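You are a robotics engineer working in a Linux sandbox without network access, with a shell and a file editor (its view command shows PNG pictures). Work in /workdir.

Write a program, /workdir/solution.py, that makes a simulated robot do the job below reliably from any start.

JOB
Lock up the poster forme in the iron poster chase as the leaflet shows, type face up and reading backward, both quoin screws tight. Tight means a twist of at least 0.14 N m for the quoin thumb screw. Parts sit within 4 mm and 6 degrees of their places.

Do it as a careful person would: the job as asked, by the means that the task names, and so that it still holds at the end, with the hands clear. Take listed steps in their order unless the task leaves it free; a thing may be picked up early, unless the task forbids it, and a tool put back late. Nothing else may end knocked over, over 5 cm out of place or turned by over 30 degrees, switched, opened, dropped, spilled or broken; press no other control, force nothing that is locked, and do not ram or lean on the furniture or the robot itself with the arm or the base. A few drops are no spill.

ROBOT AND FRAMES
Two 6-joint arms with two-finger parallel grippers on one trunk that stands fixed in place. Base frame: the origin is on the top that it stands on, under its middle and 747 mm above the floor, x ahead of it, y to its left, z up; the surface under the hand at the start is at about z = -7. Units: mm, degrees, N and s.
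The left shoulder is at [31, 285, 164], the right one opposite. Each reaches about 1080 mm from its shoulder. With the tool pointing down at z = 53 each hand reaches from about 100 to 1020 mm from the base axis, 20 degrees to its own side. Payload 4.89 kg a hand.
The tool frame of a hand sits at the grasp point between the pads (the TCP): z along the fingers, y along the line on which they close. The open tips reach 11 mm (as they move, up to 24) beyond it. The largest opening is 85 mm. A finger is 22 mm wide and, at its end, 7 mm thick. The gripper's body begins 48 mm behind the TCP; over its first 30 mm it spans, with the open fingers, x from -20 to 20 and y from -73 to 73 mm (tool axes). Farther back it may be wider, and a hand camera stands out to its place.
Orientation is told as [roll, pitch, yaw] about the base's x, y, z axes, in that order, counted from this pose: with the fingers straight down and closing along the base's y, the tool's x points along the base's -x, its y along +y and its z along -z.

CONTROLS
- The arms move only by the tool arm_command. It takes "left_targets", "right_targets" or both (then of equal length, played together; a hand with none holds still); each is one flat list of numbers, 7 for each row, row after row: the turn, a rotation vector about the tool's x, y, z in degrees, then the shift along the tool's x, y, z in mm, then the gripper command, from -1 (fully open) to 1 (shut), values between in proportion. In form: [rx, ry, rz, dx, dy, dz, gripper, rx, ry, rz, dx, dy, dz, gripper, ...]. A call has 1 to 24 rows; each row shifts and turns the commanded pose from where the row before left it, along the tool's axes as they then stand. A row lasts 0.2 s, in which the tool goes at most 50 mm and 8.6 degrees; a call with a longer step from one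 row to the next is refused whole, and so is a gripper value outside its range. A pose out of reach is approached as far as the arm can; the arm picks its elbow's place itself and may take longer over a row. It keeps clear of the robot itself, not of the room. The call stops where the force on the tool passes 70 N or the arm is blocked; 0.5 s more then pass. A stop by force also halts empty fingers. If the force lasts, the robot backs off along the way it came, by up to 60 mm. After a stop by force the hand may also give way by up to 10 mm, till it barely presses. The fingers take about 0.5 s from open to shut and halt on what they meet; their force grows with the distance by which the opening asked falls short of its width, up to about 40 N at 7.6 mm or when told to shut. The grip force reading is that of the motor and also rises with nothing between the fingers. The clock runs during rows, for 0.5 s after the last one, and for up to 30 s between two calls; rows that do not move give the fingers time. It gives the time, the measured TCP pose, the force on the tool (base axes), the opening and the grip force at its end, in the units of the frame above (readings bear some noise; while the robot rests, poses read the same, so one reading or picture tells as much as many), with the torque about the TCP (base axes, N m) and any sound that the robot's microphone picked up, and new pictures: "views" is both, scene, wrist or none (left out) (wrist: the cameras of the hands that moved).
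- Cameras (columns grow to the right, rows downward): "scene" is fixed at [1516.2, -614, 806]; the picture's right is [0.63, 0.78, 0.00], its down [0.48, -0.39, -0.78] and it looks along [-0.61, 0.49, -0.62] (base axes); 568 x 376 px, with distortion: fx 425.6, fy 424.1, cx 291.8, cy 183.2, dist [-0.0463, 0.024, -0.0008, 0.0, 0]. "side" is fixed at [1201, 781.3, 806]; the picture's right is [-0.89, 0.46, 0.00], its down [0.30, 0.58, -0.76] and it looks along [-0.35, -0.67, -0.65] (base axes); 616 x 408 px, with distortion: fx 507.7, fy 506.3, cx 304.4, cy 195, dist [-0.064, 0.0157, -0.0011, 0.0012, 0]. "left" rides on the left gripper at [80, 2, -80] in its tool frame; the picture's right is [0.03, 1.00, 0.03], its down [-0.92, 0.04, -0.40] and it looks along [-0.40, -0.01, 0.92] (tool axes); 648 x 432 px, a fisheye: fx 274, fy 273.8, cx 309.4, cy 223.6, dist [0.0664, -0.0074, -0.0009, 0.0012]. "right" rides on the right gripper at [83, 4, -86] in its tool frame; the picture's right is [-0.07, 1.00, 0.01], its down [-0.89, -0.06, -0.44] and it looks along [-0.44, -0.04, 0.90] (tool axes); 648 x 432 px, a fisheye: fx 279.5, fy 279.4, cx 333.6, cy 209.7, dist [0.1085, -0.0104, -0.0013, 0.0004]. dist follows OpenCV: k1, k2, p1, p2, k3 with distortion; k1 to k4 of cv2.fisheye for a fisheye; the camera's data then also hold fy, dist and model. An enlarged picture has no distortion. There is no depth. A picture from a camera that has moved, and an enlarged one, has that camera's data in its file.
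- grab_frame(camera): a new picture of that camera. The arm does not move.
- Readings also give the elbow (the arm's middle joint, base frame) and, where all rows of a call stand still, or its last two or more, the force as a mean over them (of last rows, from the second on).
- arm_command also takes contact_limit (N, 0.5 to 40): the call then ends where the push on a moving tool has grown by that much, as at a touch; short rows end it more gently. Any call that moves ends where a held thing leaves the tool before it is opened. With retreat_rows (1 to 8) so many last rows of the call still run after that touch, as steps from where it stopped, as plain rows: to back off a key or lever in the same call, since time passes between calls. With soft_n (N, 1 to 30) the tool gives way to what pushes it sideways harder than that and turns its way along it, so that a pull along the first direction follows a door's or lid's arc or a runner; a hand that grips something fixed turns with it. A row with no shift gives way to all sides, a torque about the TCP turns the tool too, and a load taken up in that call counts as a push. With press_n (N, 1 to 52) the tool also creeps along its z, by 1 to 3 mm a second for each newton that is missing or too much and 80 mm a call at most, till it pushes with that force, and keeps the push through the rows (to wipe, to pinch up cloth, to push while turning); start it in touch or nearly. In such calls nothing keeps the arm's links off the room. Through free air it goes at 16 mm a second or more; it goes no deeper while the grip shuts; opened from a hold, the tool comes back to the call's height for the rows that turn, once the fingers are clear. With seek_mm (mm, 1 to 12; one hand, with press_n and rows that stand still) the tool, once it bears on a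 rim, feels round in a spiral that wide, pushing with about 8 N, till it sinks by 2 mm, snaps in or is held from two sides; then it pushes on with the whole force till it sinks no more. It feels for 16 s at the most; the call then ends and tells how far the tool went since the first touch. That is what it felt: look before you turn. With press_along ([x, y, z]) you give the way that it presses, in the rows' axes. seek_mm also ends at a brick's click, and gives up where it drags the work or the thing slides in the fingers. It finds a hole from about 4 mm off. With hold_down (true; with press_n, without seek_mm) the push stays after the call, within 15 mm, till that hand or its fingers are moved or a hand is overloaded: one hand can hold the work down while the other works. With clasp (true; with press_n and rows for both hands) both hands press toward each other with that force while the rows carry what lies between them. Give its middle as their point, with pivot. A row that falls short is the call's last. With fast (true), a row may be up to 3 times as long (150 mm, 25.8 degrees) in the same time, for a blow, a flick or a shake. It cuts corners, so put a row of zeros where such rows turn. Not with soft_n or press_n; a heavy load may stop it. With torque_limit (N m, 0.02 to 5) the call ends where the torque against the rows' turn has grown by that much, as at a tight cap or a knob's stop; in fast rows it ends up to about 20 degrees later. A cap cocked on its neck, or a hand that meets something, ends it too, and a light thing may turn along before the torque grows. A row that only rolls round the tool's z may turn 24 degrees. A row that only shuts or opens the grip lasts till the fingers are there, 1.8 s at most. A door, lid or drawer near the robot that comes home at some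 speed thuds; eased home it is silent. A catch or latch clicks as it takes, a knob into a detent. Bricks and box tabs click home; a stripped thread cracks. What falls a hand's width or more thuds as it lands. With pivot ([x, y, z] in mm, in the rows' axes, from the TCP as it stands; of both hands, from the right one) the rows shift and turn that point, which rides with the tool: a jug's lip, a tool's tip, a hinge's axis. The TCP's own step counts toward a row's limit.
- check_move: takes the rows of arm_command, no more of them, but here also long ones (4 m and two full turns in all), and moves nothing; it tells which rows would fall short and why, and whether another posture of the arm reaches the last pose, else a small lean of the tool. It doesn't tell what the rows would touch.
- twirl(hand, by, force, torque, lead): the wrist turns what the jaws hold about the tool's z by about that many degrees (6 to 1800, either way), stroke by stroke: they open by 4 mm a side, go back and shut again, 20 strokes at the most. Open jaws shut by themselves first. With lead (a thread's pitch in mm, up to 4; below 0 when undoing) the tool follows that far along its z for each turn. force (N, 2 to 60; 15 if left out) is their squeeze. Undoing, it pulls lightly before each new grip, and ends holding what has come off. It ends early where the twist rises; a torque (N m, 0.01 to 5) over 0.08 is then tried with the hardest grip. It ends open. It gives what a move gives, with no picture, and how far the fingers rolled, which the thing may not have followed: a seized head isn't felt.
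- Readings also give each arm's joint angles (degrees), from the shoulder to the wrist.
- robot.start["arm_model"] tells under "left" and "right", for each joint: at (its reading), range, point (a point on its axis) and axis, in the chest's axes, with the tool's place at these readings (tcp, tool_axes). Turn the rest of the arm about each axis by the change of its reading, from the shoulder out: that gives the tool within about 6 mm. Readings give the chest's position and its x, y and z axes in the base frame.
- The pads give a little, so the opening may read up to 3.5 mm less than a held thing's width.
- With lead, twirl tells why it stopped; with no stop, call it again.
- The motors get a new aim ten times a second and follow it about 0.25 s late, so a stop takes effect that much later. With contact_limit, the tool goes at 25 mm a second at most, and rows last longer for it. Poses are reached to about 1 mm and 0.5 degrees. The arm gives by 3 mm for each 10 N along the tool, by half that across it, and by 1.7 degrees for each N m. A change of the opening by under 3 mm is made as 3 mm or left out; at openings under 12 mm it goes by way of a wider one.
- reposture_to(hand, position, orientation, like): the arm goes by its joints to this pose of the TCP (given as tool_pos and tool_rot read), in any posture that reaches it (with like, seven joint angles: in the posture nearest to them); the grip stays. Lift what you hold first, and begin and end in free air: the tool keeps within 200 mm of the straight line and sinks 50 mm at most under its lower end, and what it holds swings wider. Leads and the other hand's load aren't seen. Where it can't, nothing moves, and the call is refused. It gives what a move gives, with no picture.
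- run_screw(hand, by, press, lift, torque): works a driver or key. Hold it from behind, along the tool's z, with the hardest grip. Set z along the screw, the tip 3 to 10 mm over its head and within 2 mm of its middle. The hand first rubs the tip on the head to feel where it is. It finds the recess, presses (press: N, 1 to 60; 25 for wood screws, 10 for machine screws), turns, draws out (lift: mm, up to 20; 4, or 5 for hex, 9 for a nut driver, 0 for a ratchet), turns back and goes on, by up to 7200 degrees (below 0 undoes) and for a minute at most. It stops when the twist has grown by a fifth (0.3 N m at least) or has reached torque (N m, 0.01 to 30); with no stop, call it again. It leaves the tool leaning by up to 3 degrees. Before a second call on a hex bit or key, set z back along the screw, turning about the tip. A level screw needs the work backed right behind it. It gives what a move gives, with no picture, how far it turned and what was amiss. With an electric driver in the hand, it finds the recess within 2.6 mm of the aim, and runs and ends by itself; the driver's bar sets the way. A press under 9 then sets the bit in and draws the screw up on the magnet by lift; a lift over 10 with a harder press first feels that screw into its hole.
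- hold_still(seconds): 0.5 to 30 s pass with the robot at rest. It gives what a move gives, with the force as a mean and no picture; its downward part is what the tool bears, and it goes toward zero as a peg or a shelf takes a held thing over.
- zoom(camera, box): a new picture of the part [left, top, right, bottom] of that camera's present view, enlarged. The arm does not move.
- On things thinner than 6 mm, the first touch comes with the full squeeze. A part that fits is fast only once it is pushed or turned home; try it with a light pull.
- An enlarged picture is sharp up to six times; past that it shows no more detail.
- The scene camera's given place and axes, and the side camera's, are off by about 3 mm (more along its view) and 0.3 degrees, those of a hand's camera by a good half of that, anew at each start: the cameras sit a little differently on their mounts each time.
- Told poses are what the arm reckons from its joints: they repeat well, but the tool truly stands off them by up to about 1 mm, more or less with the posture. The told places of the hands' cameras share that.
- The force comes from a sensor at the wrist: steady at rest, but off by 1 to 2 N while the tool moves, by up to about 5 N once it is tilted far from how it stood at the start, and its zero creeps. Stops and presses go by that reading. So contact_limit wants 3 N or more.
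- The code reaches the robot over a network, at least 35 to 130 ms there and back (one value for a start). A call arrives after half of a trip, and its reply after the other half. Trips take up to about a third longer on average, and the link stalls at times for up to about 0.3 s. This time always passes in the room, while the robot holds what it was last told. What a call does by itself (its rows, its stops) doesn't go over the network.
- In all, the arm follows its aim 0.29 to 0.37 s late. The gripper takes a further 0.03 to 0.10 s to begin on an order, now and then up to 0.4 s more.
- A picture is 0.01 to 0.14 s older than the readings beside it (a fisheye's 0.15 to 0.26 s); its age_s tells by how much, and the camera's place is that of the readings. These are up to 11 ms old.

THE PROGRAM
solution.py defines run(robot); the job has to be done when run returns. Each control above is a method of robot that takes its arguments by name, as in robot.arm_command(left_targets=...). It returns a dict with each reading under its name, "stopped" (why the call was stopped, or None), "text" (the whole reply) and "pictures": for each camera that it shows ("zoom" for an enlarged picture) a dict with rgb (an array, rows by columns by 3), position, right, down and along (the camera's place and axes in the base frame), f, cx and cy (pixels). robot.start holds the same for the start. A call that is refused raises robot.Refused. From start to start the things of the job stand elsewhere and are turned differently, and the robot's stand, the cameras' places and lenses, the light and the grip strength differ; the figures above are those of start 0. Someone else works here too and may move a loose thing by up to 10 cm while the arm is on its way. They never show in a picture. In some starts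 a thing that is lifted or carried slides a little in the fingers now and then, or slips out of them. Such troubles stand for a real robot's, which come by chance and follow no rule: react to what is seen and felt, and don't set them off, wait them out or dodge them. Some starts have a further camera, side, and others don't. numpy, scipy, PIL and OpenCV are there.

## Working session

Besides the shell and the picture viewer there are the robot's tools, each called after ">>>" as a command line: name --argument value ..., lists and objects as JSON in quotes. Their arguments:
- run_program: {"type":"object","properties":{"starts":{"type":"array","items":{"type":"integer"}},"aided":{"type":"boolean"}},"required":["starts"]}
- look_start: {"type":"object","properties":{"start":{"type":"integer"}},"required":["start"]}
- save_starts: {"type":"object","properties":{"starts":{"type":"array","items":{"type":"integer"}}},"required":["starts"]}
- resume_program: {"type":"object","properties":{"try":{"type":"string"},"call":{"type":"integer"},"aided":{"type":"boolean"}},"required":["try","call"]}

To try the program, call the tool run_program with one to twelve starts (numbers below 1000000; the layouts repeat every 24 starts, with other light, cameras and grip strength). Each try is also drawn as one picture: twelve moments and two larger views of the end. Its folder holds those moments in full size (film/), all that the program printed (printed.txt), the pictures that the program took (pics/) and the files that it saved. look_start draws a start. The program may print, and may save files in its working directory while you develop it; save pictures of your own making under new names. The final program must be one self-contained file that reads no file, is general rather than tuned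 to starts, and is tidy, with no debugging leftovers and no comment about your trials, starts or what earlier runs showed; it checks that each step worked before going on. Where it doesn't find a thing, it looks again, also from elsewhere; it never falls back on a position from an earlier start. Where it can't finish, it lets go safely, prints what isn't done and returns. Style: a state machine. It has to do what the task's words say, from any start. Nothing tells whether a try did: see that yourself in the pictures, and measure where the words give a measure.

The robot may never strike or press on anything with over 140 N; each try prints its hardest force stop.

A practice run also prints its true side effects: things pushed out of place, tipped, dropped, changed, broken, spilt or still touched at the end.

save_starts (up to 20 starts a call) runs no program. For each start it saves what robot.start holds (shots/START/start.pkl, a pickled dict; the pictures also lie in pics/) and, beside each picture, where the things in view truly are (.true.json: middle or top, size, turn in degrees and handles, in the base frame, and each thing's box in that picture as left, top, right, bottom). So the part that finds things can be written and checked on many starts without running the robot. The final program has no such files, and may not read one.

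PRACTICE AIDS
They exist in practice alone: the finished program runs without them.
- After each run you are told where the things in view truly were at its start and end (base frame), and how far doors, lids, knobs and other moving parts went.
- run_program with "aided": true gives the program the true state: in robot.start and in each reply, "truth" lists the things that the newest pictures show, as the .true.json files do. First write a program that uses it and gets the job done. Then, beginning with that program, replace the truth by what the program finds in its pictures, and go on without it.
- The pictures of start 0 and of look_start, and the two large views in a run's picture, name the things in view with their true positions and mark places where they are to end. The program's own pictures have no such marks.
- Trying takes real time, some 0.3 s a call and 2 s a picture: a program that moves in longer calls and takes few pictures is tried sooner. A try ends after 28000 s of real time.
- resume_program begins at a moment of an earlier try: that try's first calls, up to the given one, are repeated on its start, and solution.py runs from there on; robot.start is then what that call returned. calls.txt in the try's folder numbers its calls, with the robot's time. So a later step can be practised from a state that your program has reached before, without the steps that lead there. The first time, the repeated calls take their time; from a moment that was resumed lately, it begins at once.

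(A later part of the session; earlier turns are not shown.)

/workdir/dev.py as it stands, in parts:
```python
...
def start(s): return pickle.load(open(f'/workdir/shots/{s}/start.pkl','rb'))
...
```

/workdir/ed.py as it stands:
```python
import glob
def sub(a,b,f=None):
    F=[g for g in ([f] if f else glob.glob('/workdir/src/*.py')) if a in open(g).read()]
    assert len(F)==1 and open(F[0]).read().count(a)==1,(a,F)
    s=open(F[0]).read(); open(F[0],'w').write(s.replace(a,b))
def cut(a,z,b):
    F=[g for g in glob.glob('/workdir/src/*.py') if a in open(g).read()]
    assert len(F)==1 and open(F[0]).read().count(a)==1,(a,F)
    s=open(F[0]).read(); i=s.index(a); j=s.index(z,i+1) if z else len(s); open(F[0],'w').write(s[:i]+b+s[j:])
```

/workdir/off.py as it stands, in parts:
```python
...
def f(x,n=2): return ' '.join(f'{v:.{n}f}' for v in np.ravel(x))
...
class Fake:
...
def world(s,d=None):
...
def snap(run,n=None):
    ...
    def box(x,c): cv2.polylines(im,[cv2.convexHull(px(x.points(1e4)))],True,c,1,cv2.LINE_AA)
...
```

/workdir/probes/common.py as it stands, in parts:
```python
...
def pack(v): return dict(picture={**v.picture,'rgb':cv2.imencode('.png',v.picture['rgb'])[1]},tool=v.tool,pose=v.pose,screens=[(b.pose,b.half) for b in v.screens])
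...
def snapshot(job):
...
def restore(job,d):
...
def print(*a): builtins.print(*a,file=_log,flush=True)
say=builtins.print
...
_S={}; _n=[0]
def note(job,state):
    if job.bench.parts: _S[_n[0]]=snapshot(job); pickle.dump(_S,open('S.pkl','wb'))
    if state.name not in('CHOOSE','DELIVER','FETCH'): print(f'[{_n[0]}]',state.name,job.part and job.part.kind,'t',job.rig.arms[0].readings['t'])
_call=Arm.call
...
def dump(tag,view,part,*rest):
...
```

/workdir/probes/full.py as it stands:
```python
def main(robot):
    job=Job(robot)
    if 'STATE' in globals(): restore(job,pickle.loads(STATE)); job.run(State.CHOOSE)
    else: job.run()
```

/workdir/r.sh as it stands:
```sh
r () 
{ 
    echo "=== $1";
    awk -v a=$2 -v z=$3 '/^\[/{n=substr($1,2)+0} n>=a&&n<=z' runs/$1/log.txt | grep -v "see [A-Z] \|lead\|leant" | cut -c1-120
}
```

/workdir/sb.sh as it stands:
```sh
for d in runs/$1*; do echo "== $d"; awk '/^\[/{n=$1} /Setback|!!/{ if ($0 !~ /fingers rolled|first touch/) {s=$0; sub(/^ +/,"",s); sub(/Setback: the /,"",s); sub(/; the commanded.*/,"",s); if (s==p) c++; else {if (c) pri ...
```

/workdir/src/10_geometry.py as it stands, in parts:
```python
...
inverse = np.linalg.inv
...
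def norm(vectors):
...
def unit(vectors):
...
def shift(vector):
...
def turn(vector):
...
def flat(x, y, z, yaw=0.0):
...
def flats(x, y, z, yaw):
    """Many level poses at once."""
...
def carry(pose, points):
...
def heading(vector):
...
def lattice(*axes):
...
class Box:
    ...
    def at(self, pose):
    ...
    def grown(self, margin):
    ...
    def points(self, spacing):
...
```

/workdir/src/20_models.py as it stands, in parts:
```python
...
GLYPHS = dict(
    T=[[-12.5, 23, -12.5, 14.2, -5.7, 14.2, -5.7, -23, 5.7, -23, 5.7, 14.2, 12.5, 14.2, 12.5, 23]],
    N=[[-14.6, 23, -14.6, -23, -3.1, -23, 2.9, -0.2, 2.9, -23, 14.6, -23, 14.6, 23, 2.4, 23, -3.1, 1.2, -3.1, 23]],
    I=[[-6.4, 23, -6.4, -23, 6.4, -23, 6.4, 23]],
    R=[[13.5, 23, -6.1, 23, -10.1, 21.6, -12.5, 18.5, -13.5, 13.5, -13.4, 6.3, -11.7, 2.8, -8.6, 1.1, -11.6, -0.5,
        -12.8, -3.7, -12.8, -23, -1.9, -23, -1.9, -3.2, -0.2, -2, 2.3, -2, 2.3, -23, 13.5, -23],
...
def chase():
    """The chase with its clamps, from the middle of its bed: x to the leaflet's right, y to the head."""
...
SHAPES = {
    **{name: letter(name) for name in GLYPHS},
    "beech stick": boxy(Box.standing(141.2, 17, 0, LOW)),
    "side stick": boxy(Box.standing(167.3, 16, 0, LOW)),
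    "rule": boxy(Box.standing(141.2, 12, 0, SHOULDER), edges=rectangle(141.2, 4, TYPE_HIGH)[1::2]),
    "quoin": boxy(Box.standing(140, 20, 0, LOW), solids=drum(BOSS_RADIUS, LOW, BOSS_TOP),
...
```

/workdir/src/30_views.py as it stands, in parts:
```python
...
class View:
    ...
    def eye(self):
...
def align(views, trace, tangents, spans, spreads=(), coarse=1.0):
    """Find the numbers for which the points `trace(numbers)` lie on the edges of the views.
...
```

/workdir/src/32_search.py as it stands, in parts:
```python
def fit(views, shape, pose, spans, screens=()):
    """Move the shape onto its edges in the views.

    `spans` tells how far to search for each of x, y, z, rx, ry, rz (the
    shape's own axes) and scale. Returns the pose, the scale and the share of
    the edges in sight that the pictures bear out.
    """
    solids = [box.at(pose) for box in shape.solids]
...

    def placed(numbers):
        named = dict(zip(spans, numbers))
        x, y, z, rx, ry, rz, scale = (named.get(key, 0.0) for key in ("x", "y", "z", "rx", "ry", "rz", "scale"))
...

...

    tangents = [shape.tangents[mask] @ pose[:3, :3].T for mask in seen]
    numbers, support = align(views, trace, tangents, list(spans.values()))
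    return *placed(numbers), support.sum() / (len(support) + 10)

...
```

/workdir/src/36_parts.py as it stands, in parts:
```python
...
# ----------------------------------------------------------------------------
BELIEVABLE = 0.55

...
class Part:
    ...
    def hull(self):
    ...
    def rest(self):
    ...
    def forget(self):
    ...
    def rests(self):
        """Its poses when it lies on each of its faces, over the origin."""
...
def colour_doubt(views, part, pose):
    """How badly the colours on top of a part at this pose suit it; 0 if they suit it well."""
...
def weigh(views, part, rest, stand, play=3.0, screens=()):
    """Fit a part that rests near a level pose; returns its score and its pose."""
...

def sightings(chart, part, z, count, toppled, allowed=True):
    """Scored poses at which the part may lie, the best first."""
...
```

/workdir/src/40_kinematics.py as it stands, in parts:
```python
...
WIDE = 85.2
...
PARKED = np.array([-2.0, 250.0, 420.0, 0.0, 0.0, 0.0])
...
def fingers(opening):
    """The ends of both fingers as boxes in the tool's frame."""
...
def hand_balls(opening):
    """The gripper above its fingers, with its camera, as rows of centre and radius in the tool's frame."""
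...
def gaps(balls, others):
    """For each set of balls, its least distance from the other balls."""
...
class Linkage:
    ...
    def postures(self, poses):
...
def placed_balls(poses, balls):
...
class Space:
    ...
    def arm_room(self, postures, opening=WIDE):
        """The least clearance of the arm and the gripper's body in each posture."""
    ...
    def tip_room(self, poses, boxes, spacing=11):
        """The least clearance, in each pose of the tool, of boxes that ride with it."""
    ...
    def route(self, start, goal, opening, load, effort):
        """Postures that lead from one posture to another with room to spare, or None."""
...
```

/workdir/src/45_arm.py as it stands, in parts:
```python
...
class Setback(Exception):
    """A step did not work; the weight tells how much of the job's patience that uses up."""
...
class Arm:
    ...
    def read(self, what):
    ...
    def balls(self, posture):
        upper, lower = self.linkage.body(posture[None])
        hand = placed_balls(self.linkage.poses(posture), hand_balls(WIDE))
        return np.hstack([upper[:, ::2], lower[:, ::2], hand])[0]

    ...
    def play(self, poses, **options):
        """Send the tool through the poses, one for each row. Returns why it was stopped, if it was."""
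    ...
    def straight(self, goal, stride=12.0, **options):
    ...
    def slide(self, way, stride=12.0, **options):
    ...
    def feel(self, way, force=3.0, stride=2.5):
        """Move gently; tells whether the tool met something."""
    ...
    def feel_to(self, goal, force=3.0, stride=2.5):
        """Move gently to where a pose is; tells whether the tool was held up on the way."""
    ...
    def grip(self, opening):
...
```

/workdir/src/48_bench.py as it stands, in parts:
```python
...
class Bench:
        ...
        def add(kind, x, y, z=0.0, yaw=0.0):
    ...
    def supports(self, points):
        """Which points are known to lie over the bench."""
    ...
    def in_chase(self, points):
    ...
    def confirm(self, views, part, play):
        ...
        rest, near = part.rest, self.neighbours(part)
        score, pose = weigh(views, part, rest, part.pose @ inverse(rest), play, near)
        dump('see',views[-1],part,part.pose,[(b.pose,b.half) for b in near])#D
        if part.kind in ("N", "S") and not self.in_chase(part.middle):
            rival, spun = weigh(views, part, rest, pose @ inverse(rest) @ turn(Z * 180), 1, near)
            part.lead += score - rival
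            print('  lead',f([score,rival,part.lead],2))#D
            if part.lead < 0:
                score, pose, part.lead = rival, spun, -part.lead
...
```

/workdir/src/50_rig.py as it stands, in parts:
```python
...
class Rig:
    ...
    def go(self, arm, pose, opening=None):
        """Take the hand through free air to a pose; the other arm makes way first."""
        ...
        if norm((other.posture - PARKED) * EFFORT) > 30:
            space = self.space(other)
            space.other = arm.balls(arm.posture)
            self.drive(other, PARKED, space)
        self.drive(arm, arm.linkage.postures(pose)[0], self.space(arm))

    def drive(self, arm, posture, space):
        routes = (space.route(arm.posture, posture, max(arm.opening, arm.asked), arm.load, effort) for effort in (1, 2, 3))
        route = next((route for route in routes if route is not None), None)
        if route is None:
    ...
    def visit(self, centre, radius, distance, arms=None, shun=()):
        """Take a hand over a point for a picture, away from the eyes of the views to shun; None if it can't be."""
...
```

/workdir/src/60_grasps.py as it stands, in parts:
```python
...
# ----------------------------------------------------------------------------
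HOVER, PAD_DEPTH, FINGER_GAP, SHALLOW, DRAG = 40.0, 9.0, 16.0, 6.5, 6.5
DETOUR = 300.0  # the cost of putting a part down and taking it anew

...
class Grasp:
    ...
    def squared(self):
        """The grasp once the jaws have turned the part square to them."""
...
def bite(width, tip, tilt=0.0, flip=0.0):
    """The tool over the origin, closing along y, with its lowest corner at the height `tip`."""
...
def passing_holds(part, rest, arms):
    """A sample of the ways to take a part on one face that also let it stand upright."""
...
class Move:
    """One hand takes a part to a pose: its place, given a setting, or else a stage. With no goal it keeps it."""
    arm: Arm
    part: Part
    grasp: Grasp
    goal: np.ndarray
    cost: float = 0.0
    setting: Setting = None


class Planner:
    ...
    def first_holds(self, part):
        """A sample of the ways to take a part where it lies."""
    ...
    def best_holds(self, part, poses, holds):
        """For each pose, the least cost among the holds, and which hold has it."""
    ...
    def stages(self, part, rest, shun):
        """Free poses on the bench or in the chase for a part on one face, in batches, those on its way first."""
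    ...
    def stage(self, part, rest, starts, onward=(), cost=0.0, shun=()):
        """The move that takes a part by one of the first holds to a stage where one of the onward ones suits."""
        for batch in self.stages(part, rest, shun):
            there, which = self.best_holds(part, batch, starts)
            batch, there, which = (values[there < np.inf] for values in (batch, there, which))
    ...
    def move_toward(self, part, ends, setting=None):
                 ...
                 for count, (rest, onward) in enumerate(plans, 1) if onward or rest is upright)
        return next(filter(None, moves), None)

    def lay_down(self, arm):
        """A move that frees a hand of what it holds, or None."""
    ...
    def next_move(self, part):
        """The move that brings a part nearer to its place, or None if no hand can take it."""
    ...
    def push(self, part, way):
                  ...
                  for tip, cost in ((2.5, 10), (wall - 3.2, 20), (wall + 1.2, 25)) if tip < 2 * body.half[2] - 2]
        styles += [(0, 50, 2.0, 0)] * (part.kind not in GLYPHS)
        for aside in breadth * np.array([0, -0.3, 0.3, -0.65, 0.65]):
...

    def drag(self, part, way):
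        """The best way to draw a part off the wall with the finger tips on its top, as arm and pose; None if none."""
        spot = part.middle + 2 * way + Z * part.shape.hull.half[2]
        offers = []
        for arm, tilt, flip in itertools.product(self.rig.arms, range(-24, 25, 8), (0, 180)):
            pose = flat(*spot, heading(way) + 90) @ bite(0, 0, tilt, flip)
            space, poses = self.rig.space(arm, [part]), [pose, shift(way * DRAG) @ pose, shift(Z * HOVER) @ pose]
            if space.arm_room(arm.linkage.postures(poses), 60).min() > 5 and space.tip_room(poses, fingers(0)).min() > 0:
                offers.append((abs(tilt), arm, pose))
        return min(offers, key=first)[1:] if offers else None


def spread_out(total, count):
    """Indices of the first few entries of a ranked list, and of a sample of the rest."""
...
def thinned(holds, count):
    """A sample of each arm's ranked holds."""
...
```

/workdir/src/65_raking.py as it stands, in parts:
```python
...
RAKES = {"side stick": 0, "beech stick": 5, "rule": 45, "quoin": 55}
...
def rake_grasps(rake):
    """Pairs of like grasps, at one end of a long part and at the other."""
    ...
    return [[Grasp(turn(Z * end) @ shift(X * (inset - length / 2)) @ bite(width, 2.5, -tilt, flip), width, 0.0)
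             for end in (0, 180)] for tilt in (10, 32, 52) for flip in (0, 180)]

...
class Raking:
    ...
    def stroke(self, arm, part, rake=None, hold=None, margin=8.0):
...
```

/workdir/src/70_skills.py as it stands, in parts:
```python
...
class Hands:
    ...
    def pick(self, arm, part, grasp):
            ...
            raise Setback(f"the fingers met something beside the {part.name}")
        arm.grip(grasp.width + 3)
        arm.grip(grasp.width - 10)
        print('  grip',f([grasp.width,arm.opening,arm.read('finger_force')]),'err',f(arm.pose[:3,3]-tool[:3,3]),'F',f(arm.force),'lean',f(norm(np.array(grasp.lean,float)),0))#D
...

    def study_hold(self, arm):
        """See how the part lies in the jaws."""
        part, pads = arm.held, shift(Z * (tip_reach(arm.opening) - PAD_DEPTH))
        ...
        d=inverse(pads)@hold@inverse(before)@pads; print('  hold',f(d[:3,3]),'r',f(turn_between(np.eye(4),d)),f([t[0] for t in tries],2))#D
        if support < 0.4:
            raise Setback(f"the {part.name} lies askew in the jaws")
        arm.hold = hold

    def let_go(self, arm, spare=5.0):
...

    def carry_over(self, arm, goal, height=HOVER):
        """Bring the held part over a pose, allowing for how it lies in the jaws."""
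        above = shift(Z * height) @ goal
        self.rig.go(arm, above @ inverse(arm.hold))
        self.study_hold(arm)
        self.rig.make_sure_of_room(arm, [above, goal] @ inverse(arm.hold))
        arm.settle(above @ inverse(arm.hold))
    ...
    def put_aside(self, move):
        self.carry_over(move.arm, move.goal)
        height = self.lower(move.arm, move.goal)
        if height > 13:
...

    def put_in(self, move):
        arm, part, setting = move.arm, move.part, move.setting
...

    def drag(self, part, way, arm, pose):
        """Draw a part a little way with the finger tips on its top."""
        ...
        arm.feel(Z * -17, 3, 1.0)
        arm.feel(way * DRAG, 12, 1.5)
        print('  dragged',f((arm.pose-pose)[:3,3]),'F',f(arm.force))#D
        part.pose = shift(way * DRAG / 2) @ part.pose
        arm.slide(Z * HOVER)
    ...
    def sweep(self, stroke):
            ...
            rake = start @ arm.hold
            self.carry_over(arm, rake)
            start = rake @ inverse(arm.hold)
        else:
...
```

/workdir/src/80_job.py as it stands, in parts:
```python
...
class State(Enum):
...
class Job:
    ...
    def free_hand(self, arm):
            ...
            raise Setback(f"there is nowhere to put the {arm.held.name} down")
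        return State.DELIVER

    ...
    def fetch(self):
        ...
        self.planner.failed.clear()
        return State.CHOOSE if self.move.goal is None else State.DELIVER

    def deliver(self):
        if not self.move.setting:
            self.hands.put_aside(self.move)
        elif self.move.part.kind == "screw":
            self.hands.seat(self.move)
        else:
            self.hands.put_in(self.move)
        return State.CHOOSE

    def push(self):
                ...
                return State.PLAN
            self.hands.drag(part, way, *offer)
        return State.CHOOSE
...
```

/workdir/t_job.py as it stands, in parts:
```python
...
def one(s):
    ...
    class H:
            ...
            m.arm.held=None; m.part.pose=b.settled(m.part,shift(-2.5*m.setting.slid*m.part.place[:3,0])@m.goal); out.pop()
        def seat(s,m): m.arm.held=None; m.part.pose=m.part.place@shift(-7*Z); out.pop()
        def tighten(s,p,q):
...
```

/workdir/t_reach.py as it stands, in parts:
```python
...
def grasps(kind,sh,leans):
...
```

```bash
cd /workdir && export OMP_NUM_THREADS=1 OPENBLAS_NUM_THREADS=1; cat > e.py <<'E'
from ed import *
sub('''def fit(views, shape, pose, spans, screens=()):
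    """Move the shape onto its edges in the views.

    `spans` tells how far to search for each of x, y, z, rx, ry, rz (the
    shape's own axes) and scale. Returns the pose, the scale and the share of
    the edges in sight that the pictures bear out.
    """''','''def fit(views, shape, pose, spans, screens=(), **spreads):
    """Move the shape onto its edges in the views.

    `spans` tells how far to search for each of x, y, z, rx, ry, rz (the
    shape's own axes) and scale; those named as `spreads` only follow along.
    Returns the pose, the scale and the share of the edges in sight that the
    pictures bear out, which is 0 if too few are in sight.
    """''')
sub("named = dict(zip(spans, numbers))","named = dict(zip([*spans, *spreads], numbers))")
sub("numbers, support = align(views, trace, tangents, list(spans.values()))","numbers, support = align(views, trace, tangents, list(spans.values()), spreads.values())")
sub('''def sightings(chart''','''def weigh_perched(views, part, pose, play, screens=()):
    """Fit a part that may lie raised and tilted on other things; returns its score and its pose."""
    for share in (1, 0.6, 0.3):
        frame = flat(*carry(pose, part.shape.hull.pose[:3, 3]), heading(pose[:, np.abs(pose[2, :2]).argmin()]))
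        shape, reach = part.shape.at(inverse(frame) @ pose), share * play
        rx, ry, rz = np.degrees(reach / np.maximum([*shape.hull.half[1::-1], norm(shape.hull.half[:2])], 25))
        level, upright = dict(x=reach, y=reach, rz=rz), dict(z=1.5 * reach, rx=1.3 * rx, ry=1.3 * ry)
        for spans, spreads in ((upright, level), (level, upright)):
            frame, _, support = fit(views, shape, frame, spans, screens, **spreads)
        pose = frame @ shape.solids[0].pose @ inverse(part.shape.solids[0].pose)
    return support - colour_doubt(views, part, pose), pose


def sightings(chart''')
sub('''        score, pose = weigh(views, part, rest, part.pose @ inverse(rest), play, near)
''','''        score, pose = weigh(views, part, rest, part.pose @ inverse(rest), play, near)
        for wider in (8, 15):
            if score < CLEAR:
                rival, moved = weigh(views, part, rest, part.pose @ inverse(rest), wider, near)
                if rival > max(score + 0.05, BELIEVABLE):
                    score, pose = rival, moved
''')
sub("BELIEVABLE = 0.55","BELIEVABLE, CLEAR = 0.55, 0.75")
sub('''        if support < 0.4:
            raise Setback(f"the {part.name} lies askew in the jaws")
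        arm.hold = hold''','''        if support > 0.4:
            arm.hold = hold
        return support > 0.4''')
sub('"""See how the part lies in the jaws."""','"""See how the part lies in the jaws; tells whether the picture shows that."""')
sub('''    def carry_over(self, arm, goal, height=HOVER):
        """Bring the held part over a pose, allowing for how it lies in the jaws."""
        above = shift(Z * height) @ goal
        self.rig.go(arm, above @ inverse(arm.hold))
        self.study_hold(arm)
''','''    def carry_over(self, arm, goal, height=HOVER, exactly=True):
        """Bring the held part over a pose, allowing for how it lies in the jaws."""
        above = shift(Z * height) @ goal
        self.rig.go(arm, above @ inverse(arm.hold))
        if not self.study_hold(arm) and exactly:
            raise Setback(f"the {arm.held.name} lies askew in the jaws")
''')
sub("        self.carry_over(move.arm, move.goal)\n","        self.carry_over(move.arm, move.goal, exactly=False)\n")
sub("            self.carry_over(arm, rake)\n","            self.carry_over(arm, rake, exactly=False)\n")
sub("styles += [(0, 50, 2.0, 0)] * (part.kind not in GLYPHS)","styles += [(0, 50, 2.0, 0), (0, 50, wall - 3.2, 20)] * (part.kind not in GLYPHS)")
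cut('''    def drag(self, part, way):''','''def spread_out''','''    def drag(self, part, way):
        """How to draw a part off the wall with the finger tips on its top, as arm, pose and stroke; None if none."""
        spot, offers = part.middle + 2 * way + Z * part.shape.hull.half[2], []
        for arm, tilt, flip, length in itertools.product(self.rig.arms, range(-24, 25, 8), (0, 180), (12, 7, 3)):
            pose = flat(*spot, heading(way) + 90) @ bite(0, 0, tilt, flip)
            space, poses = self.rig.space(arm, [part]), [pose, shift(way * length) @ pose, shift(Z * HOVER) @ pose]
            room = space.arm_room(arm.linkage.postures(poses), 60).min()
            if room > 5 and space.tip_room(poses, fingers(0)).min() > 0:
                offers.append((abs(tilt) - length, arm, pose, way * length))
        return min(offers, key=first)[1:] if offers else None


''')
sub("HOVER, PAD_DEPTH, FINGER_GAP, SHALLOW, DRAG = 40.0, 9.0, 16.0, 6.5, 6.5","HOVER, PAD_DEPTH, FINGER_GAP, SHALLOW = 40.0, 9.0, 16.0, 6.5")
sub("    def drag(self, part, way, arm, pose):","    def drag(self, part, arm, pose, way):")
sub("        arm.feel(way * DRAG, 12, 1.5)\n","""        pressing = dict(press_n=6, press_along=(-arm.pose[2, :3]).tolist())
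        arm.play([shift(max(share, 0) * way) @ arm.pose for share in np.linspace(-0.4, 1, 15)], **pressing)
""")
sub("part.pose = shift(way * DRAG / 2) @ part.pose","part.pose = shift(way) @ part.pose")
sub("self.hands.drag(part, way, *offer)","self.hands.drag(part, *offer)")

# handing over
sub('''    """One hand takes a part to a pose: its place, given a setting, or else a stage. With no goal it keeps it."""''','''    """One hand takes a part to a pose: its place, given a setting, or else a stage. With no goal it keeps it.

    Given an onward move, the goal is in the air, where the other hand takes the part over.
    """''')
sub('''    setting: Setting = None
''','''    setting: Setting = None
    onward: "Move" = None
''')
sub('''        return next(filter(None, moves), None)

    def lay_down''','''        return next(filter(None, moves), None) or self.hand_over(part, starts, ends, setting)

    def meeting(self, part, grasps):
        """A low pose in the air at which both arms can hold a part, each by its grasp; None if there is none."""
        (right, left), bench = self.rig.arms, self.bench
        hands = [placed_balls(grasp.pose[None], hand_balls(grasp.width + 20)) for grasp in grasps.values()]
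        across = (grasps[left].pose - grasps[right].pose)[:3, 3]
        if norm(across) < 50 or gaps(hands[0], hands[1][0]) < 30:
            return None
        up = -unit(grasps[left].pose[:3, 2] + grasps[right].pose[:3, 2])
        ahead, frame = unit(np.cross(across, up)), np.eye(4)
        frame[:3, :3] = [ahead, np.cross(up, ahead), up]
        spots = lattice(range(400, 1001, 50), (-140, -70, 0, 70, 140), bench.top + np.arange(110, 400, 45))
        turns = lattice((0, -20, 20), (0, -20, -40), (0, -35, 35)).reshape(-1, 3)
        spots, ways = spots.reshape(-1, 3), np.array([turn(vector) @ frame for vector in turns])
        poses = (flats(*spots.T, 0)[:, None] @ ways).reshape(-1, 4, 4)
        costs = np.add.outer(spots[:, 2] + 200 * ~bench.supports(spots), norm(turns)).ravel()
        poses = poses[np.argsort(costs)]
        for (arm, grasp), back in itertools.product(grasps.items(), (0, STANDOFF)):
            space, tools = self.rig.space(arm, [part]), poses @ grasp.pose @ shift(Z * -back)
            free = space.arm_room(arm.linkage.postures(tools), grasp.width + 20) > 20
            poses = poses[free & (space.tip_room(poses, [part.shape.hull], 25) > 40)]
        for pose in poses:
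            balls = [arm.balls(arm.linkage.postures(pose @ grasp.pose)[0]) for arm, grasp in grasps.items()]
            if gaps(balls[0][None], balls[1]) > 25:
                return pose
        return None

    def hand_over(self, part, starts, ends, setting):
        """The move that passes a long part to the other hand, for one of the holds or else to lay it down upright."""
        if part.kind not in RAKES:
            return None
        onward = [Move(arm, part, grasp, goal, cost, setting) for cost, arm, grasp, goal in thinned(ends, 12)]
        if part.rest[2, 2] < 0.9:
            onward += [Move(arm, part, grasp, None, cost + DETOUR)
                       for cost, arm, grasp, _ in passing_holds(part, part.rests()[0], self.rig.arms)]
        for (cost, arm, grasp, _), move in sorted(itertools.product(starts, onward), key=lambda p: p[0][0] + p[1].cost):
            pose = None if arm is move.arm else self.meeting(part, {arm: grasp.squared, move.arm: move.grasp})
            if pose is not None:
                return Move(arm, part, grasp, pose, cost + move.cost + 2 * DETOUR, onward=move)
        return None

    def lay_down''')
sub("DETOUR = 300.0","STANDOFF = 60.0  # from where a hand comes in to take a part over\nDETOUR = 300.0")
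sub('''        hand = placed_balls(self.linkage.poses(posture), hand_balls(WIDE))
''','''        load = [np.insert(box.points(30), 3, 0, 1) for box in self.load]
        hand = placed_balls(self.linkage.poses(posture), np.vstack([hand_balls(WIDE), *load]))
''')
sub('''            space = self.space(other)
            space.other = arm.balls(arm.posture)
            self.drive(other, PARKED, space)
        self.drive(arm, arm.linkage.postures(pose)[0], self.space(arm))

    def drive(self, arm, posture, space):
        routes = (space.route(arm.posture, posture, max(arm.opening, arm.asked), arm.load, effort) for effort in (1, 2, 3))
''','''            self.drive(other, PARKED)
        self.drive(arm, arm.linkage.postures(pose)[0])

    def drive(self, arm, posture):
        """Take an arm to a posture, past the other one as it stands."""
        other, opening = self.other(arm), max(arm.opening, arm.asked)
        space = replace(self.space(arm), other=other.balls(other.posture))
        routes = (space.route(arm.posture, posture, opening, arm.load, effort) for effort in (1, 2, 3))
''')
sub('''    def put_in(self, move):''','''    def hand_over(self, move):
        giver, part, taker, grasp = move.arm, move.part, move.onward.arm, move.onward.grasp
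        self.carry_over(giver, move.goal, 0, exactly=False)
        pose = giver.pose @ giver.hold
        taker.asked = grasp.width + 20
        self.rig.drive(taker, taker.linkage.postures(pose @ grasp.pose @ shift(Z * -STANDOFF))[0])
        if taker.feel_to(pose @ grasp.pose, 4, 4):
            taker.straight(taker.pose @ shift(Z * -STANDOFF))
            raise Setback(f"the {taker.name} hand did not get round the {part.name}")
        self.shut(taker, part, grasp, pose)
        giver.held = None
        giver.grip(giver.opening + 20)
        giver.straight(giver.pose @ shift(Z * -STANDOFF))
        self.study_hold(taker)

    def put_in(self, move):''')
cut('''        arm.grip(grasp.width + 3)
''','''    def study_hold''','''        self.shut(arm, part, grasp, tool @ inverse(grasp.squared.pose))
        arm.slide(Z * HOVER, 14)
        self.study_hold(arm)

    def shut(self, arm, part, grasp, pose):
        """Shut the jaws on a part that is at this pose between them."""
        arm.grip(grasp.width + 3)
        arm.grip(grasp.width - 10)
        print('  grip',f([grasp.width,arm.opening,arm.read('finger_force')]),'err',f(arm.pose[:3,3]-(pose@grasp.squared.pose)[:3,3]),'F',f(arm.force),'lean',f(norm(np.array(grasp.lean,float)),0))#D
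        if not -4.5 < arm.opening - grasp.width < 2 + norm(np.array(grasp.lean)) / 6:
            raise Setback(f"the jaws did not shut on the {part.name}")
        arm.held, arm.hold = part, inverse(arm.pose) @ pose
        arm.gripped, part.home = min(arm.opening, grasp.width), False

''')
sub('''    def deliver(self):
        if not self.move.setting:''','''    def deliver(self):
        if self.move.goal is None:
            return State.CHOOSE
        if self.move.onward:
            self.hands.hand_over(self.move)
            self.move = self.move.onward
            return State.DELIVER
        if not self.move.setting:''')
sub("        return State.CHOOSE if self.move.goal is None else State.DELIVER","        return State.DELIVER")
E
python e.py; cat > t.py <<'E'
from off import *
def sh(m):
    if m is None: print(None); return
    print(m.part.kind,m.arm.name,f(m.cost,0),f(m.grasp.pose[:3,3],0),f(m.grasp.pose[:3,2]),m.goal is not None and f(m.goal[:3,3],0),bool(m.setting), m.goal is not None and f(m.arm.linkage.postures(m.goal@m.grasp.pose),0))
    if m.onward: print('  ->',f(m.onward.arm.linkage.postures(m.goal@m.onward.grasp.pose),0),end=' '); sh(m.onward)
for n in (657,700):
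    job=world(120,snap('029_start120',n)); b=job.bench; b.step=6; p=b.parts[6]
    t=time.time(); sh(job.planner.next_move(p)); print(time.time()-t)
job=world(141,snap('029_start141')); b=job.bench; b.step=5; p=b.parts[5]
t=time.time(); sh(job.raking.next_move(p,8,14)); print(time.time()-t)
t=time.time(); sh(job.raking.next_move(p,3,0)); print(time.time()-t)
job=world(143,snap('029_start143',919)); b=job.bench; b.step=12; p=b.parts[12]
for y in range(2,23,2):
    p.pose=p.place@shift(-y*Y); o=job.planner.push(p,p.place[:3,1]); d=job.planner.drag(p,p.place[:3,1]); print(y,o and (o[0].name,o[2],f(o[1][2,3]-b.chase[2,3])),d and (d[0].name,f(norm(d[2]))))
E
python t.py
```

```text
None
104.4994752407074
None
107.85779476165771
None
2.2872891426086426
None
21.987114429473877
2 ('right', 32, '25.90') None
4 ('right', 32, '25.90') None
6 ('right', 32, '25.90') None
8 ('right', 50, '36.26') None
10 ('right', 50, '36.70') None
12 ('right', 50, '36.70') ('right', '3.00')
14 ('right', 50, '36.70') ('right', '3.00')
16 ('right', 50, '36.70') ('right', '7.00')
18 ('right', 50, '36.70') ('right', '7.00')
20 None ('right', '12.00')
22 None ('right', '12.00')
```

```bash
cd /workdir && export OMP_NUM_THREADS=1 OPENBLAS_NUM_THREADS=1; cat > t1.py <<'E'
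from off import *
job=world(141,snap('029_start141')); b=job.bench; b.step=5; p=b.parts[12]; self=job.planner; part=p; bench=b
right,left=job.rig.arms
for pair in rake_grasps(p):
    s=job.raking.stroke(right,b.parts[5],p,inverse(pair[0].pose),3); print(s and s.gain)
g=rake_grasps(p)[2][0]
for h in self.first_holds(p):
    grasps={left:h[2],right:g}
    hands = [placed_balls(grasp.pose[None], hand_balls(grasp.width + 20)) for grasp in grasps.values()]
    across = (grasps[left].pose - grasps[right].pose)[:3, 3]
    o=[f(norm(across),0),f(gaps(hands[0], hands[1][0]),0)]
    if gaps(hands[0], hands[1][0])>30:
        up = -unit(grasps[left].pose[:3, 2] + grasps[right].pose[:3, 2])
        ahead, frame = unit(np.cross(across, up)), np.eye(4)
        frame[:3, :3] = [ahead, np.cross(up, ahead), up]
        spots = lattice(range(400, 1001, 50), (-140, -70, 0, 70, 140), bench.top + np.arange(110, 400, 45))
        turns = lattice((0, -20, 20), (0, -20, -40), (0, -35, 35)).reshape(-1, 3)
        spots, ways = spots.reshape(-1, 3), np.array([turn(vector) @ frame for vector in turns])
        poses = (flats(*spots.T, 0)[:, None] @ ways).reshape(-1, 4, 4)
        for (arm, grasp), back in itertools.product(grasps.items(), (0, STANDOFF)):
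            space, tools = self.rig.space(arm, [part]), poses @ grasp.pose @ shift(Z * -back)
            free = space.arm_room(arm.linkage.postures(tools), grasp.width + 20) > 20
            poses = poses[free]; o.append(len(poses))
        G=[gaps(left.balls(left.linkage.postures(pose @ grasps[left].pose)[0])[None],right.balls(right.linkage.postures(pose @ g.pose)[0]))[0] for pose in poses]
        o.append(f(max(G,default=0),0))
    print(o)
E
python t1.py
```

```text
None
None
None
None
11.898981013607749
11.898981013607806
['20', '-73']
['20', '-73']
['3', '-63']
['18', '-59']
['3', '-63']
['20', '-76']
['20', '-76']
['18', '-59']
['3', '-65']
['6', '-59']
['3', '-65']
['4', '-62']
```

```bash
cd /workdir && export OMP_NUM_THREADS=1 OPENBLAS_NUM_THREADS=1; sed -i 's/g=rake_grasps(p)\[2\]\[0\]/g=rake_grasps(p)[int(sys.argv[1])][1]/' t1.py; python t1.py 4 | tail -12; python t1.py 5 | tail -12;  python t1.py 0 | tail -12; python t1.py 1 | tail -12
```

```text
['134', '128', 4448, 4103, 1208, 1074, '128']
['134', '140', 4373, 4008, 1163, 1031, '140']
['157', '149', 4491, 4128, 1190, 1057, '149']
['136', '152', 3906, 3626, 633, 523, '152']
['157', '163', 4398, 4037, 1143, 1012, '163']
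['134', '128', 4526, 4175, 1232, 1092, '128']
['134', '140', 4432, 4063, 1186, 1049, '140']
['136', '153', 3965, 3685, 641, 526, '153']
['157', '150', 4533, 4173, 1208, 1069, '150']
['159', '174', 4016, 3665, 606, 527, '174']
['157', '163', 4464, 4096, 1161, 1025, '163']
['159', '175', 4055, 3698, 613, 533, '175']
['134', '111', 4448, 4103, 1226, 1096, '111']
['134', '131', 4373, 4008, 1177, 1049, '131']
['157', '133', 4491, 4128, 1209, 1080, '133']
['136', '137', 3906, 3626, 644, 535, '137']
['157', '153', 4398, 4037, 1159, 1032, '153']
['134', '111', 4526, 4175, 1253, 1117, '111']
['134', '130', 4432, 4063, 1201, 1068, '130']
['136', '137', 3965, 3685, 652, 538, '137']
['157', '133', 4533, 4173, 1228, 1093, '133']
['159', '159', 4016, 3665, 616, 539, '159']
['157', '152', 4464, 4096, 1178, 1046, '152']
['159', '159', 4055, 3698, 623, 545, '159']
['125', '50', 6622, 6263, 3604, 3413, '50']
['125', '61', 6581, 6227, 3562, 3379, '61']
['147', '71', 6834, 6435, 3594, 3396, '71']
['127', '74', 6378, 5956, 3049, 2806, '74']
['147', '83', 6828, 6415, 3555, 3365, '83']
['125', '51', 6705, 6338, 3636, 3440, '51']
['125', '61', 6659, 6289, 3599, 3413, '61']
['127', '75', 6471, 6027, 3073, 2831, '75']
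['147', '72', 6921, 6519, 3617, 3421, '72']
['149', '96', 6597, 6108, 3024, 2778, '96']
['147', '83', 6891, 6479, 3573, 3385, '83']
['149', '96', 6698, 6206, 3055, 2808, '96']
['125', '11']
['125', '28']
['147', '32', 6834, 6435, 3631, 3417, '32']
['127', '36', 6378, 5956, 3092, 2840, '36']
['147', '50', 6828, 6415, 3595, 3390, '50']
['125', '12']
['125', '28']
['127', '36', 6471, 6027, 3117, 2866, '36']
['147', '33', 6921, 6519, 3654, 3442, '33']
['149', '58', 6597, 6108, 3067, 2812, '58']
['147', '50', 6891, 6479, 3613, 3410, '50']
['149', '58', 6698, 6206, 3098, 2842, '58']
```

```bash
cd /workdir && export OMP_NUM_THREADS=1 OPENBLAS_NUM_THREADS=1; cat > e.py <<'E'
from ed import *
sub("(space.tip_room(poses, [part.shape.hull], 25) > 40)","(space.tip_room(poses, [part.shape.hull.grown(20)], 30) > 25)")
sub('''        for batch in self.stages(part, rest, shun):
''','''        starts = [start for start in starts if (rest @ start[2].pose)[2, 2] < -0.3]
        for batch in self.stages(part, rest, shun) if starts else ():
''')
E
python e.py; sed -i '/^job=world(143/,$d' t.py; python t.py; timeout 500 python t_job.py 21 45
```

```text
rule left 678 -31 21 12 0.69 -0.72 -0.00 800 -70 148 False 11 741 181 -8 48 -162
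  -> 2 590 163 21 44 -107 rule right 33 14 -0 28 -0.16 0.00 -0.99 791 -62 6 True 13 686 34 1 9 -83
3.4522767066955566
rule left 678 -31 21 12 0.69 -0.72 -0.00 800 -70 148 False 11 741 181 -8 48 -162
  -> 2 590 163 21 44 -107 rule right 33 14 -0 28 -0.16 0.00 -0.99 791 -62 6 True 13 686 34 1 9 -83
3.313563585281372
None
2.102541923522949
side stick left 935 -55 -0 28 0.69 0.00 -0.72 850 70 105 False -2 687 129 -2 48 -88
  -> 7 714 137 8 48 101 side stick right 228 79 -0 26 -0.79 0.00 -0.62 False False False
7.2128071784973145multiprocessing.pool.RemoteTraceback: 
"""
Traceback (most recent call last):
  File "/workdir/t_job.py", line 32, in one
    job.run(State.CHOOSE); ok=all(p.near_place(4,6) for p in b.steps)
    ~~~~~~~^^^^^^^^^^^^^^
  File "<string>", line 2198, in run
  File "<string>", line 2424, in deliver
AttributeError: 'H' object has no attribute 'hand_over'
"""

The above exception was the direct cause of the following exception:

Traceback (most recent call last):
  File "/workdir/t_job.py", line 35, in <module>
    with Pool(2) as P: P.map(one,[int(a) for a in sys.argv[1:]] or range(24),1)
                       ~~~~~^^^^^^^^^^^^^^^^^^^^^^^^^^^^^^^^^^^^^^^^^^^^^^^^^^^
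AttributeError: 'H' object has no attribute 'hand_over'
```

```bash
cd /workdir && export OMP_NUM_THREADS=1 OPENBLAS_NUM_THREADS=1; python - <<'E'
s=open('t_job.py').read()
s=s.replace("        def seat(","        def hand_over(s,m): m.arm.held=None; out.append('HAND'); s.pick(m.onward.arm,m.part,m.onward.grasp)\n        def seat(")
open('t_job.py','w').write(s)
E
cat > probes/short.py <<'E'
exec(open('/dev/null').read()) if 0 else 0
E
python - <<'E'
s=open('/workdir/probes/full.py').read()
s=s.replace("def note(job,state):\n","def note(job,state):\n    if _n[0]>CALL+110 and state.name=='CHOOSE' and not job.busy_arm: raise Exception('enough')\n")
open('/workdir/probes/short.py','w').write(s)
E
python build.py probes/short.py runs/029_start120/S.pkl:657; (timeout 550 python t_job.py 21 45 > t_job.txt 2>&1 &)
```

```text
(no output)
```

>>> resume_program --try "029_start120" --call 657

```text
start 120: the program ran to its end; ended at 2539 s after 639 calls; force stops 0; side effects: none; picture: runs/030_start120/film.png
truly, at the start (base frame, mm): poster letter p middle [978.0, 9.0, 5.0], turned -169.0 degrees; poster letter r middle [1035.0, -88.0, 5.0], turned -88.0 degrees; poster letter i middle [1070.0, -278.0, 5.0], turned -137.0 degrees; poster letter n middle [797.0, -385.0, 5.0], turned 136.0 degrees; poster letter t middle [814.0, -306.0, 5.0], turned -156.0 degrees; poster letter s middle [717.0, -246.0, 5.0], turned -169.0 degrees; poster letter a middle [882.0, -384.0, 5.0], turned 33.0 degrees; poster letter l middle [749.0, -311.0, 5.0], turned -66.0 degrees; poster letter e middle [889.0, -196.0, 5.0], turned 155.0 degrees; beech furniture stick middle [864.0, 286.0, 2.0], turned 176.0 degrees; beech furniture stick middle [680.0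, 167.0, 2.0], turned -79.0 degrees; brass rule middle [911.0, 153.0, 5.0], turned -2.0 degrees; red side stick middle [782.0, 174.0, 2.0], turned -79.0 degrees; steel quoin middle [731.0, 226.0, 6.0], turned -74.0 degrees; steel quoin middle [788.0, -524.0, 6.0], turned -110.0 degrees; quoin thumb screw middle [654.0, 497.0, 7.0], turned 153.0 degrees
truly, at the end (base frame, mm): poster letter p middle [737.0, -13.0, 18.0], turned 96.0 degrees; poster letter r middle [740.0, -45.0, 18.0], turned 96.0 degrees; poster letter i middle [743.0, -70.0, 18.0], turned 96.0 degrees; poster letter n middle [746.0, -95.0, 18.0], turned 96.0 degrees; poster letter t middle [749.0, -127.0, 18.0], turned 96.0 degrees; poster letter s middle [801.0, -9.0, 18.0], turned 96.0 degrees; poster letter a middle [805.0, -48.0, 18.0], turned 96.0 degrees; poster letter l middle [809.0, -85.0, 18.0], turned 96.0 degrees; poster letter e middle [813.0, -118.0, 18.0], turned 96.0 degrees; beech furniture stick middle [708.0, -73.0, 14.0], turned -84.0 degrees; beech furniture stick middle [841.0, -59.0, 14.0], turned 96.0 degrees; brass rule middle [775.0, -66.0, 18.0], turned 96.0 degrees; red side stick middle [778.0, 16.0, 14.0], turned 6.0 degrees; steel quoin middle [775.0, 36.0, 18.0], turned -175.0 degrees; steel quoin middle [862.0, -57.0, 18.0], turned 95.0 degrees; quoin thumb screw middle [862.0, -57.0, 30.0], turned -74.0 degrees
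locked {13: 2, 14: 2, 16: 3}
```

```bash
cd /workdir && source r.sh; r 030_start120 657 730; bash sb.sh 030; grep -n "enough" solution.py probes/*.py | cut -c1-80; grep -n "def note" probes/*.py; cat t_job.txt; sed -n 8,32p runs/030_start120/calls2.txt | cut -c1-130
```

```text
=== 030_start120
[661] PLAN rule t 1242.4
  rule left 678 43 stage
  see rule 0.76 moved -0.1 0.7 -0.0 at 229.2 -112.0
  grip 24.1 24.0 83.1 err -0.0 -0.0 0.8 F 0.1 -2.3 1.6 lean 0
  hold 0.4 0.7 -0.3 r 0.2 -0.0 -0.0 0.89 0.81 0.81 0.63 0.76
  hold -0.4 -0.3 -0.4 r -0.2 0.1 -0.1 0.87 0.78 0.79 0.61 0.74
  grip 12.4 12.4 79.0 err -0.2 -0.9 0.2 F -1.2 0.6 -1.3 lean 0
  hold 1.0 0.0 1.1 r 0.4 -0.0 0.2 0.92 0.82 0.83
  hold -0.3 0.4 0.6 r -0.2 0.3 -0.1 0.93 0.86 0.86
  lowered -1.1 off 0.4 0.0 -1.1 F 0.3 -0.1 -0.5
  slid 0.9 -16.1 -1.1 F -0.5 1.6 -0.6
  see rule 0.76 moved 0.4 -0.0 -0.1 at 0.9 -16.5
[699] PUSH rule t 1305.5
  pushed True open 50 18.7 19.0 F 2.0 -0.5 -0.3
  see rule 0.61 moved -0.6 -0.6 0.3 at 0.3 0.6
[710] PLAN E t 1323.9
  E right 321 0 stage
  grip 34.6 34.8 74.0 err 0.1 0.3 -0.4 F 0.3 -0.4 0.0 lean 0
  hold 0.3 0.1 -1.0 r 0.1 0.0 0.2 0.89 0.82 0.82
  hold -0.1 0.2 0.0 r 0.1 -0.4 0.0 0.90 0.82 0.81
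  lowered 1.0 off 0.2 0.4 1.0 F 0.5 0.1 1.0
[730] PLAN E t 1355.7
  E right 10 0 in
  grip 51.7 51.6 69.9 err -0.7 -0.3 -0.3 F 0.0 -0.1 0.9 lean 0
  hold 0.6 -0.3 -2.0 r -0.0 0.4 0.1 0.71 0.68 0.62
  hold 0.2 -0.0 0.9 r -0.1 -0.1 -0.1 0.79 0.72 0.72
  lowered 1.3 off -0.3 0.7 1.3 F 0.1 0.5 0.3
  slid 0.3 -15.2 2.0 F 0.5 0.5 -0.4
== runs/030_start120
[1010] !! 1020 stopped in row 3 (right hand): the held thing left the tool
[1010] quoin has slipped out of the jaws.
[1064] !! 1074 stopped in row 3 (left hand): the held thing left the tool
[1064] quoin has slipped out of the jaws.
[1161] !! 1169 stopped in row 3 (left hand): the held thing left the tool
[1161] screw has slipped out of the jaws.
solution.py:1164:        """Whether enough of a part's top is in sight."""
probes/common.py:30:def note(job,state):
45 FAIL 63 be:l_ be:lb si:l HAND si:r (I87) (P19) (P15) (P45) (P35) (S64) <Setback: there is nowhere to put the side stick down.> <Setback: there is nowhere to put the side stick down.> <Setback: there is nowhere to put the side stick down.> <Setback: there is nowhere to put the side stick down.> <Setback: there is nowhere to put the side stick down.> <Setback: there is nowhere to put the side stick down.> <
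21 FAIL 72 be:l_ be:lb si:l HAND si:r (I87) (P18) (P12) (P49) (P7) <Setback: there is nowhere to put the side stick down.> <Setback: there is nowhere to put the side stick down.> <Setback: there is nowhere to put the side stick down.> <Setback: there is nowhere to put the side stick down.> <Setback: there is nowhere to put the side stick down.> <Setback: there is nowhere to put the side stick down.> <Setback
670 left arm_command 865.4 206.5 61.3 P -5 783 61 -27 37 -50 F -0.9 -2.1 -2.1 o 24.0 
672 left arm_command 797.7 -47.4 180.8 P 11 740 181 -9 48 -162 F -0.7 -0.9 -1.4 o 24.0 
673 left arm_command 797.8 -47.2 180.7 P 11 740 181 -9 48 -162 F -0.5 -1.2 -1.3 o 24.0 
675 left arm_command 798.7 -48.1 181.0 P 11 742 181 -8 47 -162 F -1.2 -1.3 -1.6 o 24.0 
676 left arm_command 798.6 -48.2 181.3 P 11 740 181 -8 48 -162 F -0.9 -1.4 -1.9 o 24.0 
677 left arm_command 799.0 -47.2 180.7 P 11 741 181 -8 48 -162 F -0.8 -1.9 -1.8 o 24.0 
678 right arm_command 784.3 -138.6 202.9 P -2 567 203 18 45 -112 F -0.8 0.1 -2.2 o 32.0 
679 right arm_command 798.4 -98.0 163.9 P 1 591 164 21 44 -107 F -1.1 0.1 -1.6 o 32.0 
680 right arm_command 798.3 -98.1 163.6 P 2 590 164 21 44 -107 F -1.1 0.3 -1.5 o 15.2 
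681 right arm_command 798.4 -98.0 163.5 P 2 590 164 22 44 -107 F -1.2 0.6 -1.3 o 12.4 
682 left arm_command 798.4 -47.1 180.7 P 11 741 181 -8 48 -162 F -0.6 -1.9 1.0 o 44.0 
683 left arm_command 813.0 -5.0 220.4 P 8 742 220 -12 47 -157 F -0.8 -2.1 0.4 o 44.0 
684 right arm_command 798.2 -98.1 163.4 P 2 590 163 21 44 -107 F -0.9 0.8 -1.6 o 12.4 
686 left arm_command 416.1 299.0 421.5 P -2 252 422 -0 0 0 F 0.8 -0.5 -0.3 o 44.0 
687 right arm_command 791.9 -76.7 75.8 P 13 687 76 1 9 -83 F -0.4 -0.1 -0.5 o 12.4 
688 right arm_command 791.9 -76.8 75.9 P 13 687 76 1 9 -83 F -0.3 -0.1 -0.5 o 12.4 
690 right arm_command 792.8 -76.0 77.2 P 13 688 77 1 9 -83 F 0.3 0.0 -0.9 o 12.4 
691 right arm_command 792.4 -76.9 76.4 P 13 687 76 1 9 -83 F -0.2 0.0 -0.6 o 12.4 
692 right arm_command 792.6 -76.9 39.1 P 13 687 39 1 9 -83 F -0.1 -0.1 0.1 o 12.4 
693 right arm_command 792.5 -77.2 35.4 P 13 687 35 1 9 -83 F 0.3 -0.1 -0.5 o 12.4 stopped in row 5 (right hand): the force on the 
694 right arm_command 792.4 -77.1 35.5 P 13 687 36 1 9 -83 F 0.0 0.1 -1.0 o 12.4 
695 right arm_command 792.7 -78.4 35.4 P 13 686 35 1 9 -83 F -0.5 1.6 -0.6 o 12.4 stopped in row 5 (right hand): the force on the 
696 right arm_command 792.7 -78.3 35.3 P 13 687 35 1 9 -83 F -0.1 0.5 -0.7 o 17.6 
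697 right arm_command 792.8 -78.1 75.5 P 13 686 76 1 9 -83 F 0.3 0.8 -1.1 o 17.6 
698 right arm_command 792.7 -78.1 75.4 P 13 687 75 1 9 -83 F 0.0 0.2 -1.0 o 17.6 
```

```bash
cd /workdir && export OMP_NUM_THREADS=1 OPENBLAS_NUM_THREADS=1; python - <<'E'
from off import *
p=Part('side stick',SHAPES['side stick'])
for g,_ in rake_grasps(p):
    B=placed_balls(g.pose[None],hand_balls(30))[0]; print(f((B[:,2]-B[:,3]).min()))
E
python - <<'E'
s=open('/workdir/probes/full.py').read()
open('/workdir/probes/short.py','w').write(s+'''
_note=note
def note(job,state):
    _note(job,state)
    if _n[0]>CALL+90 and state.name=='CHOOSE' and not job.busy_arm: raise Exception('enough')
''')
E
```

```text
45.72
45.72
39.19
41.13
-8.52
12.61
```

```bash
cd /workdir && export OMP_NUM_THREADS=1 OPENBLAS_NUM_THREADS=1; cat > e.py <<'E'
from ed import *
sub("for end in (0, 180)] for tilt in (10, 32, 52) for flip in (0, 180)]","for end in (0, 180)] for tilt, flip in ((10, 0), (10, 180), (32, 0), (32, 180), (52, 180))]")
sub('''                       for cost, arm, grasp, _ in passing_holds(part, part.rests()[0], self.rig.arms)]''','''                       for cost, arm, grasp, _ in passing_holds(part, part.rests()[0], self.rig.arms)
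                       if grasp.pose[2, 2] < -0.8]''')
sub("costs = np.add.outer(spots[:, 2] + 200 * ~bench.supports(spots), norm(turns)).ravel()","costs = np.add.outer(spots[:, 2] + 200 * ~bench.supports(spots) + 50 * bench.in_chase(spots), norm(turns))")
sub("poses = poses[np.argsort(costs)]","poses = poses[np.argsort(costs.ravel())]")
E
python e.py; cat > probes/perch.py <<'E'
def main(robot):
    job=Job(robot); restore(job,pickle.loads(STATE)); b=job.bench; b.step=6; P,H=job.planner,job.hands; out=[]
    for i,x,y,yaw,drop in ((7,-84,-45,15,25),(8,-35,35,35,22),(9,-125,-70,10,0),(11,75,-50,25,15),(13,70,45,-20,20),(15,-10,-20,0,25),(10,-30,-112,70,20)):
        p=b.parts[i]
        try:
            goal=b.chase@flat(x,y,27,yaw)@p.rest
            hs=P.first_holds(p); G=np.array([b.chase@flat(x,y,40,yaw+k)@p.rest for k in (0,180)])
            c,w=P.best_holds(p,G,hs)
            if c.min()==np.inf: say('cannot',p.kind); continue
            _,arm,g,_=hs[w[c.argmin()]]; goal=G[c.argmin()]
            H.pick(arm,p,g); H.carry_over(arm,goal,20,False); arm.feel(Z*-60,3,3); arm.slide(Z*drop); H.let_go(arm,30); p.forget(); arm.grip(85)
            centre,views=np.array([*p.last_seen[:2],b.top]),[]
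            for _ in range(2): views+=filter(None,[job.rig.visit(centre,190,290,shun=views)])
            close=[]
            for _ in range(2): close+=filter(None,[job.rig.visit(centre,130,210,shun=close)])
            out.append((i,[pack(v) for v in views+close],snapshot(job),_n[0])); pickle.dump(out,open('perch.pkl','wb')); note(job,State.CHOOSE)
        except Setback as e: say(p.kind,e)
E
python build.py probes/perch.py runs/029_start120/S.pkl:657; (timeout 550 python t_job.py 21 45 > t_job.txt 2>&1 &)
```

```text
(no output)
```

>>> resume_program --try "029_start120" --call 657

```text
start 120: the program ran to its end; ended at 1541 s after 201 calls; force stops 0; side effects: none; picture: runs/031_start120/film.png
truly, at the start (base frame, mm): poster letter p middle [978.0, 9.0, 5.0], turned -169.0 degrees; poster letter r middle [1035.0, -88.0, 5.0], turned -88.0 degrees; poster letter i middle [1070.0, -278.0, 5.0], turned -137.0 degrees; poster letter n middle [797.0, -385.0, 5.0], turned 136.0 degrees; poster letter t middle [814.0, -306.0, 5.0], turned -156.0 degrees; poster letter s middle [717.0, -246.0, 5.0], turned -169.0 degrees; poster letter a middle [882.0, -384.0, 5.0], turned 33.0 degrees; poster letter l middle [749.0, -311.0, 5.0], turned -66.0 degrees; poster letter e middle [889.0, -196.0, 5.0], turned 155.0 degrees; beech furniture stick middle [864.0, 286.0, 2.0], turned 176.0 degrees; beech furniture stick middle [680.0, 167.0, 2.0], turned -79.0 degrees; brass rule middle [911.0, 153.0, 5.0], turned -2.0 degrees; red side stick middle [782.0, 174.0, 2.0], turned -79.0 degrees; steel quoin middle [731.0, 226.0, 6.0], turned -74.0 degrees; steel quoin middle [788.0, -524.0, 6.0], turned -110.0 degrees; quoin thumb screw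 middle [654.0, 497.0, 7.0], turned 153.0 degrees
truly, at the end (base frame, mm): poster letter p middle [740.0, -14.0, 18.0], turned 96.0 degrees; poster letter r middle [741.0, -45.0, 18.0], turned 96.0 degrees; poster letter i middle [744.0, -70.0, 18.0], turned 96.0 degrees; poster letter n middle [747.0, -95.0, 18.0], turned 96.0 degrees; poster letter t middle [750.0, -127.0, 18.0], turned 96.0 degrees; poster letter s middle [971.0, -80.0, 5.0], turned 174.0 degrees; poster letter a middle [874.0, -185.0, 15.0], turned 108.0 degrees; poster letter l middle [752.0, -85.0, 42.0], turned -50.0 degrees; poster letter e middle [837.0, -107.0, 23.0], turned -72.0 degrees; beech furniture stick middle [708.0, -73.0, 14.0], turned -84.0 degrees; beech furniture stick middle [680.0, 167.0, 2.0], turned -79.0 degrees; brass rule middle [851.0, 178.0, 0.0], turned 64.0 degrees; red side stick middle [998.0, -336.0, 2.0], turned 51.0 degrees; steel quoin middle [731.0, 226.0, 6.0], turned -74.0 degrees; steel quoin middle [734.0, 20.0, 40.0], turned -99.0 degrees; quoin thumb screw middle [803.0, -53.0, 20.0], turned 98.0 degrees
cannot beech stick
```

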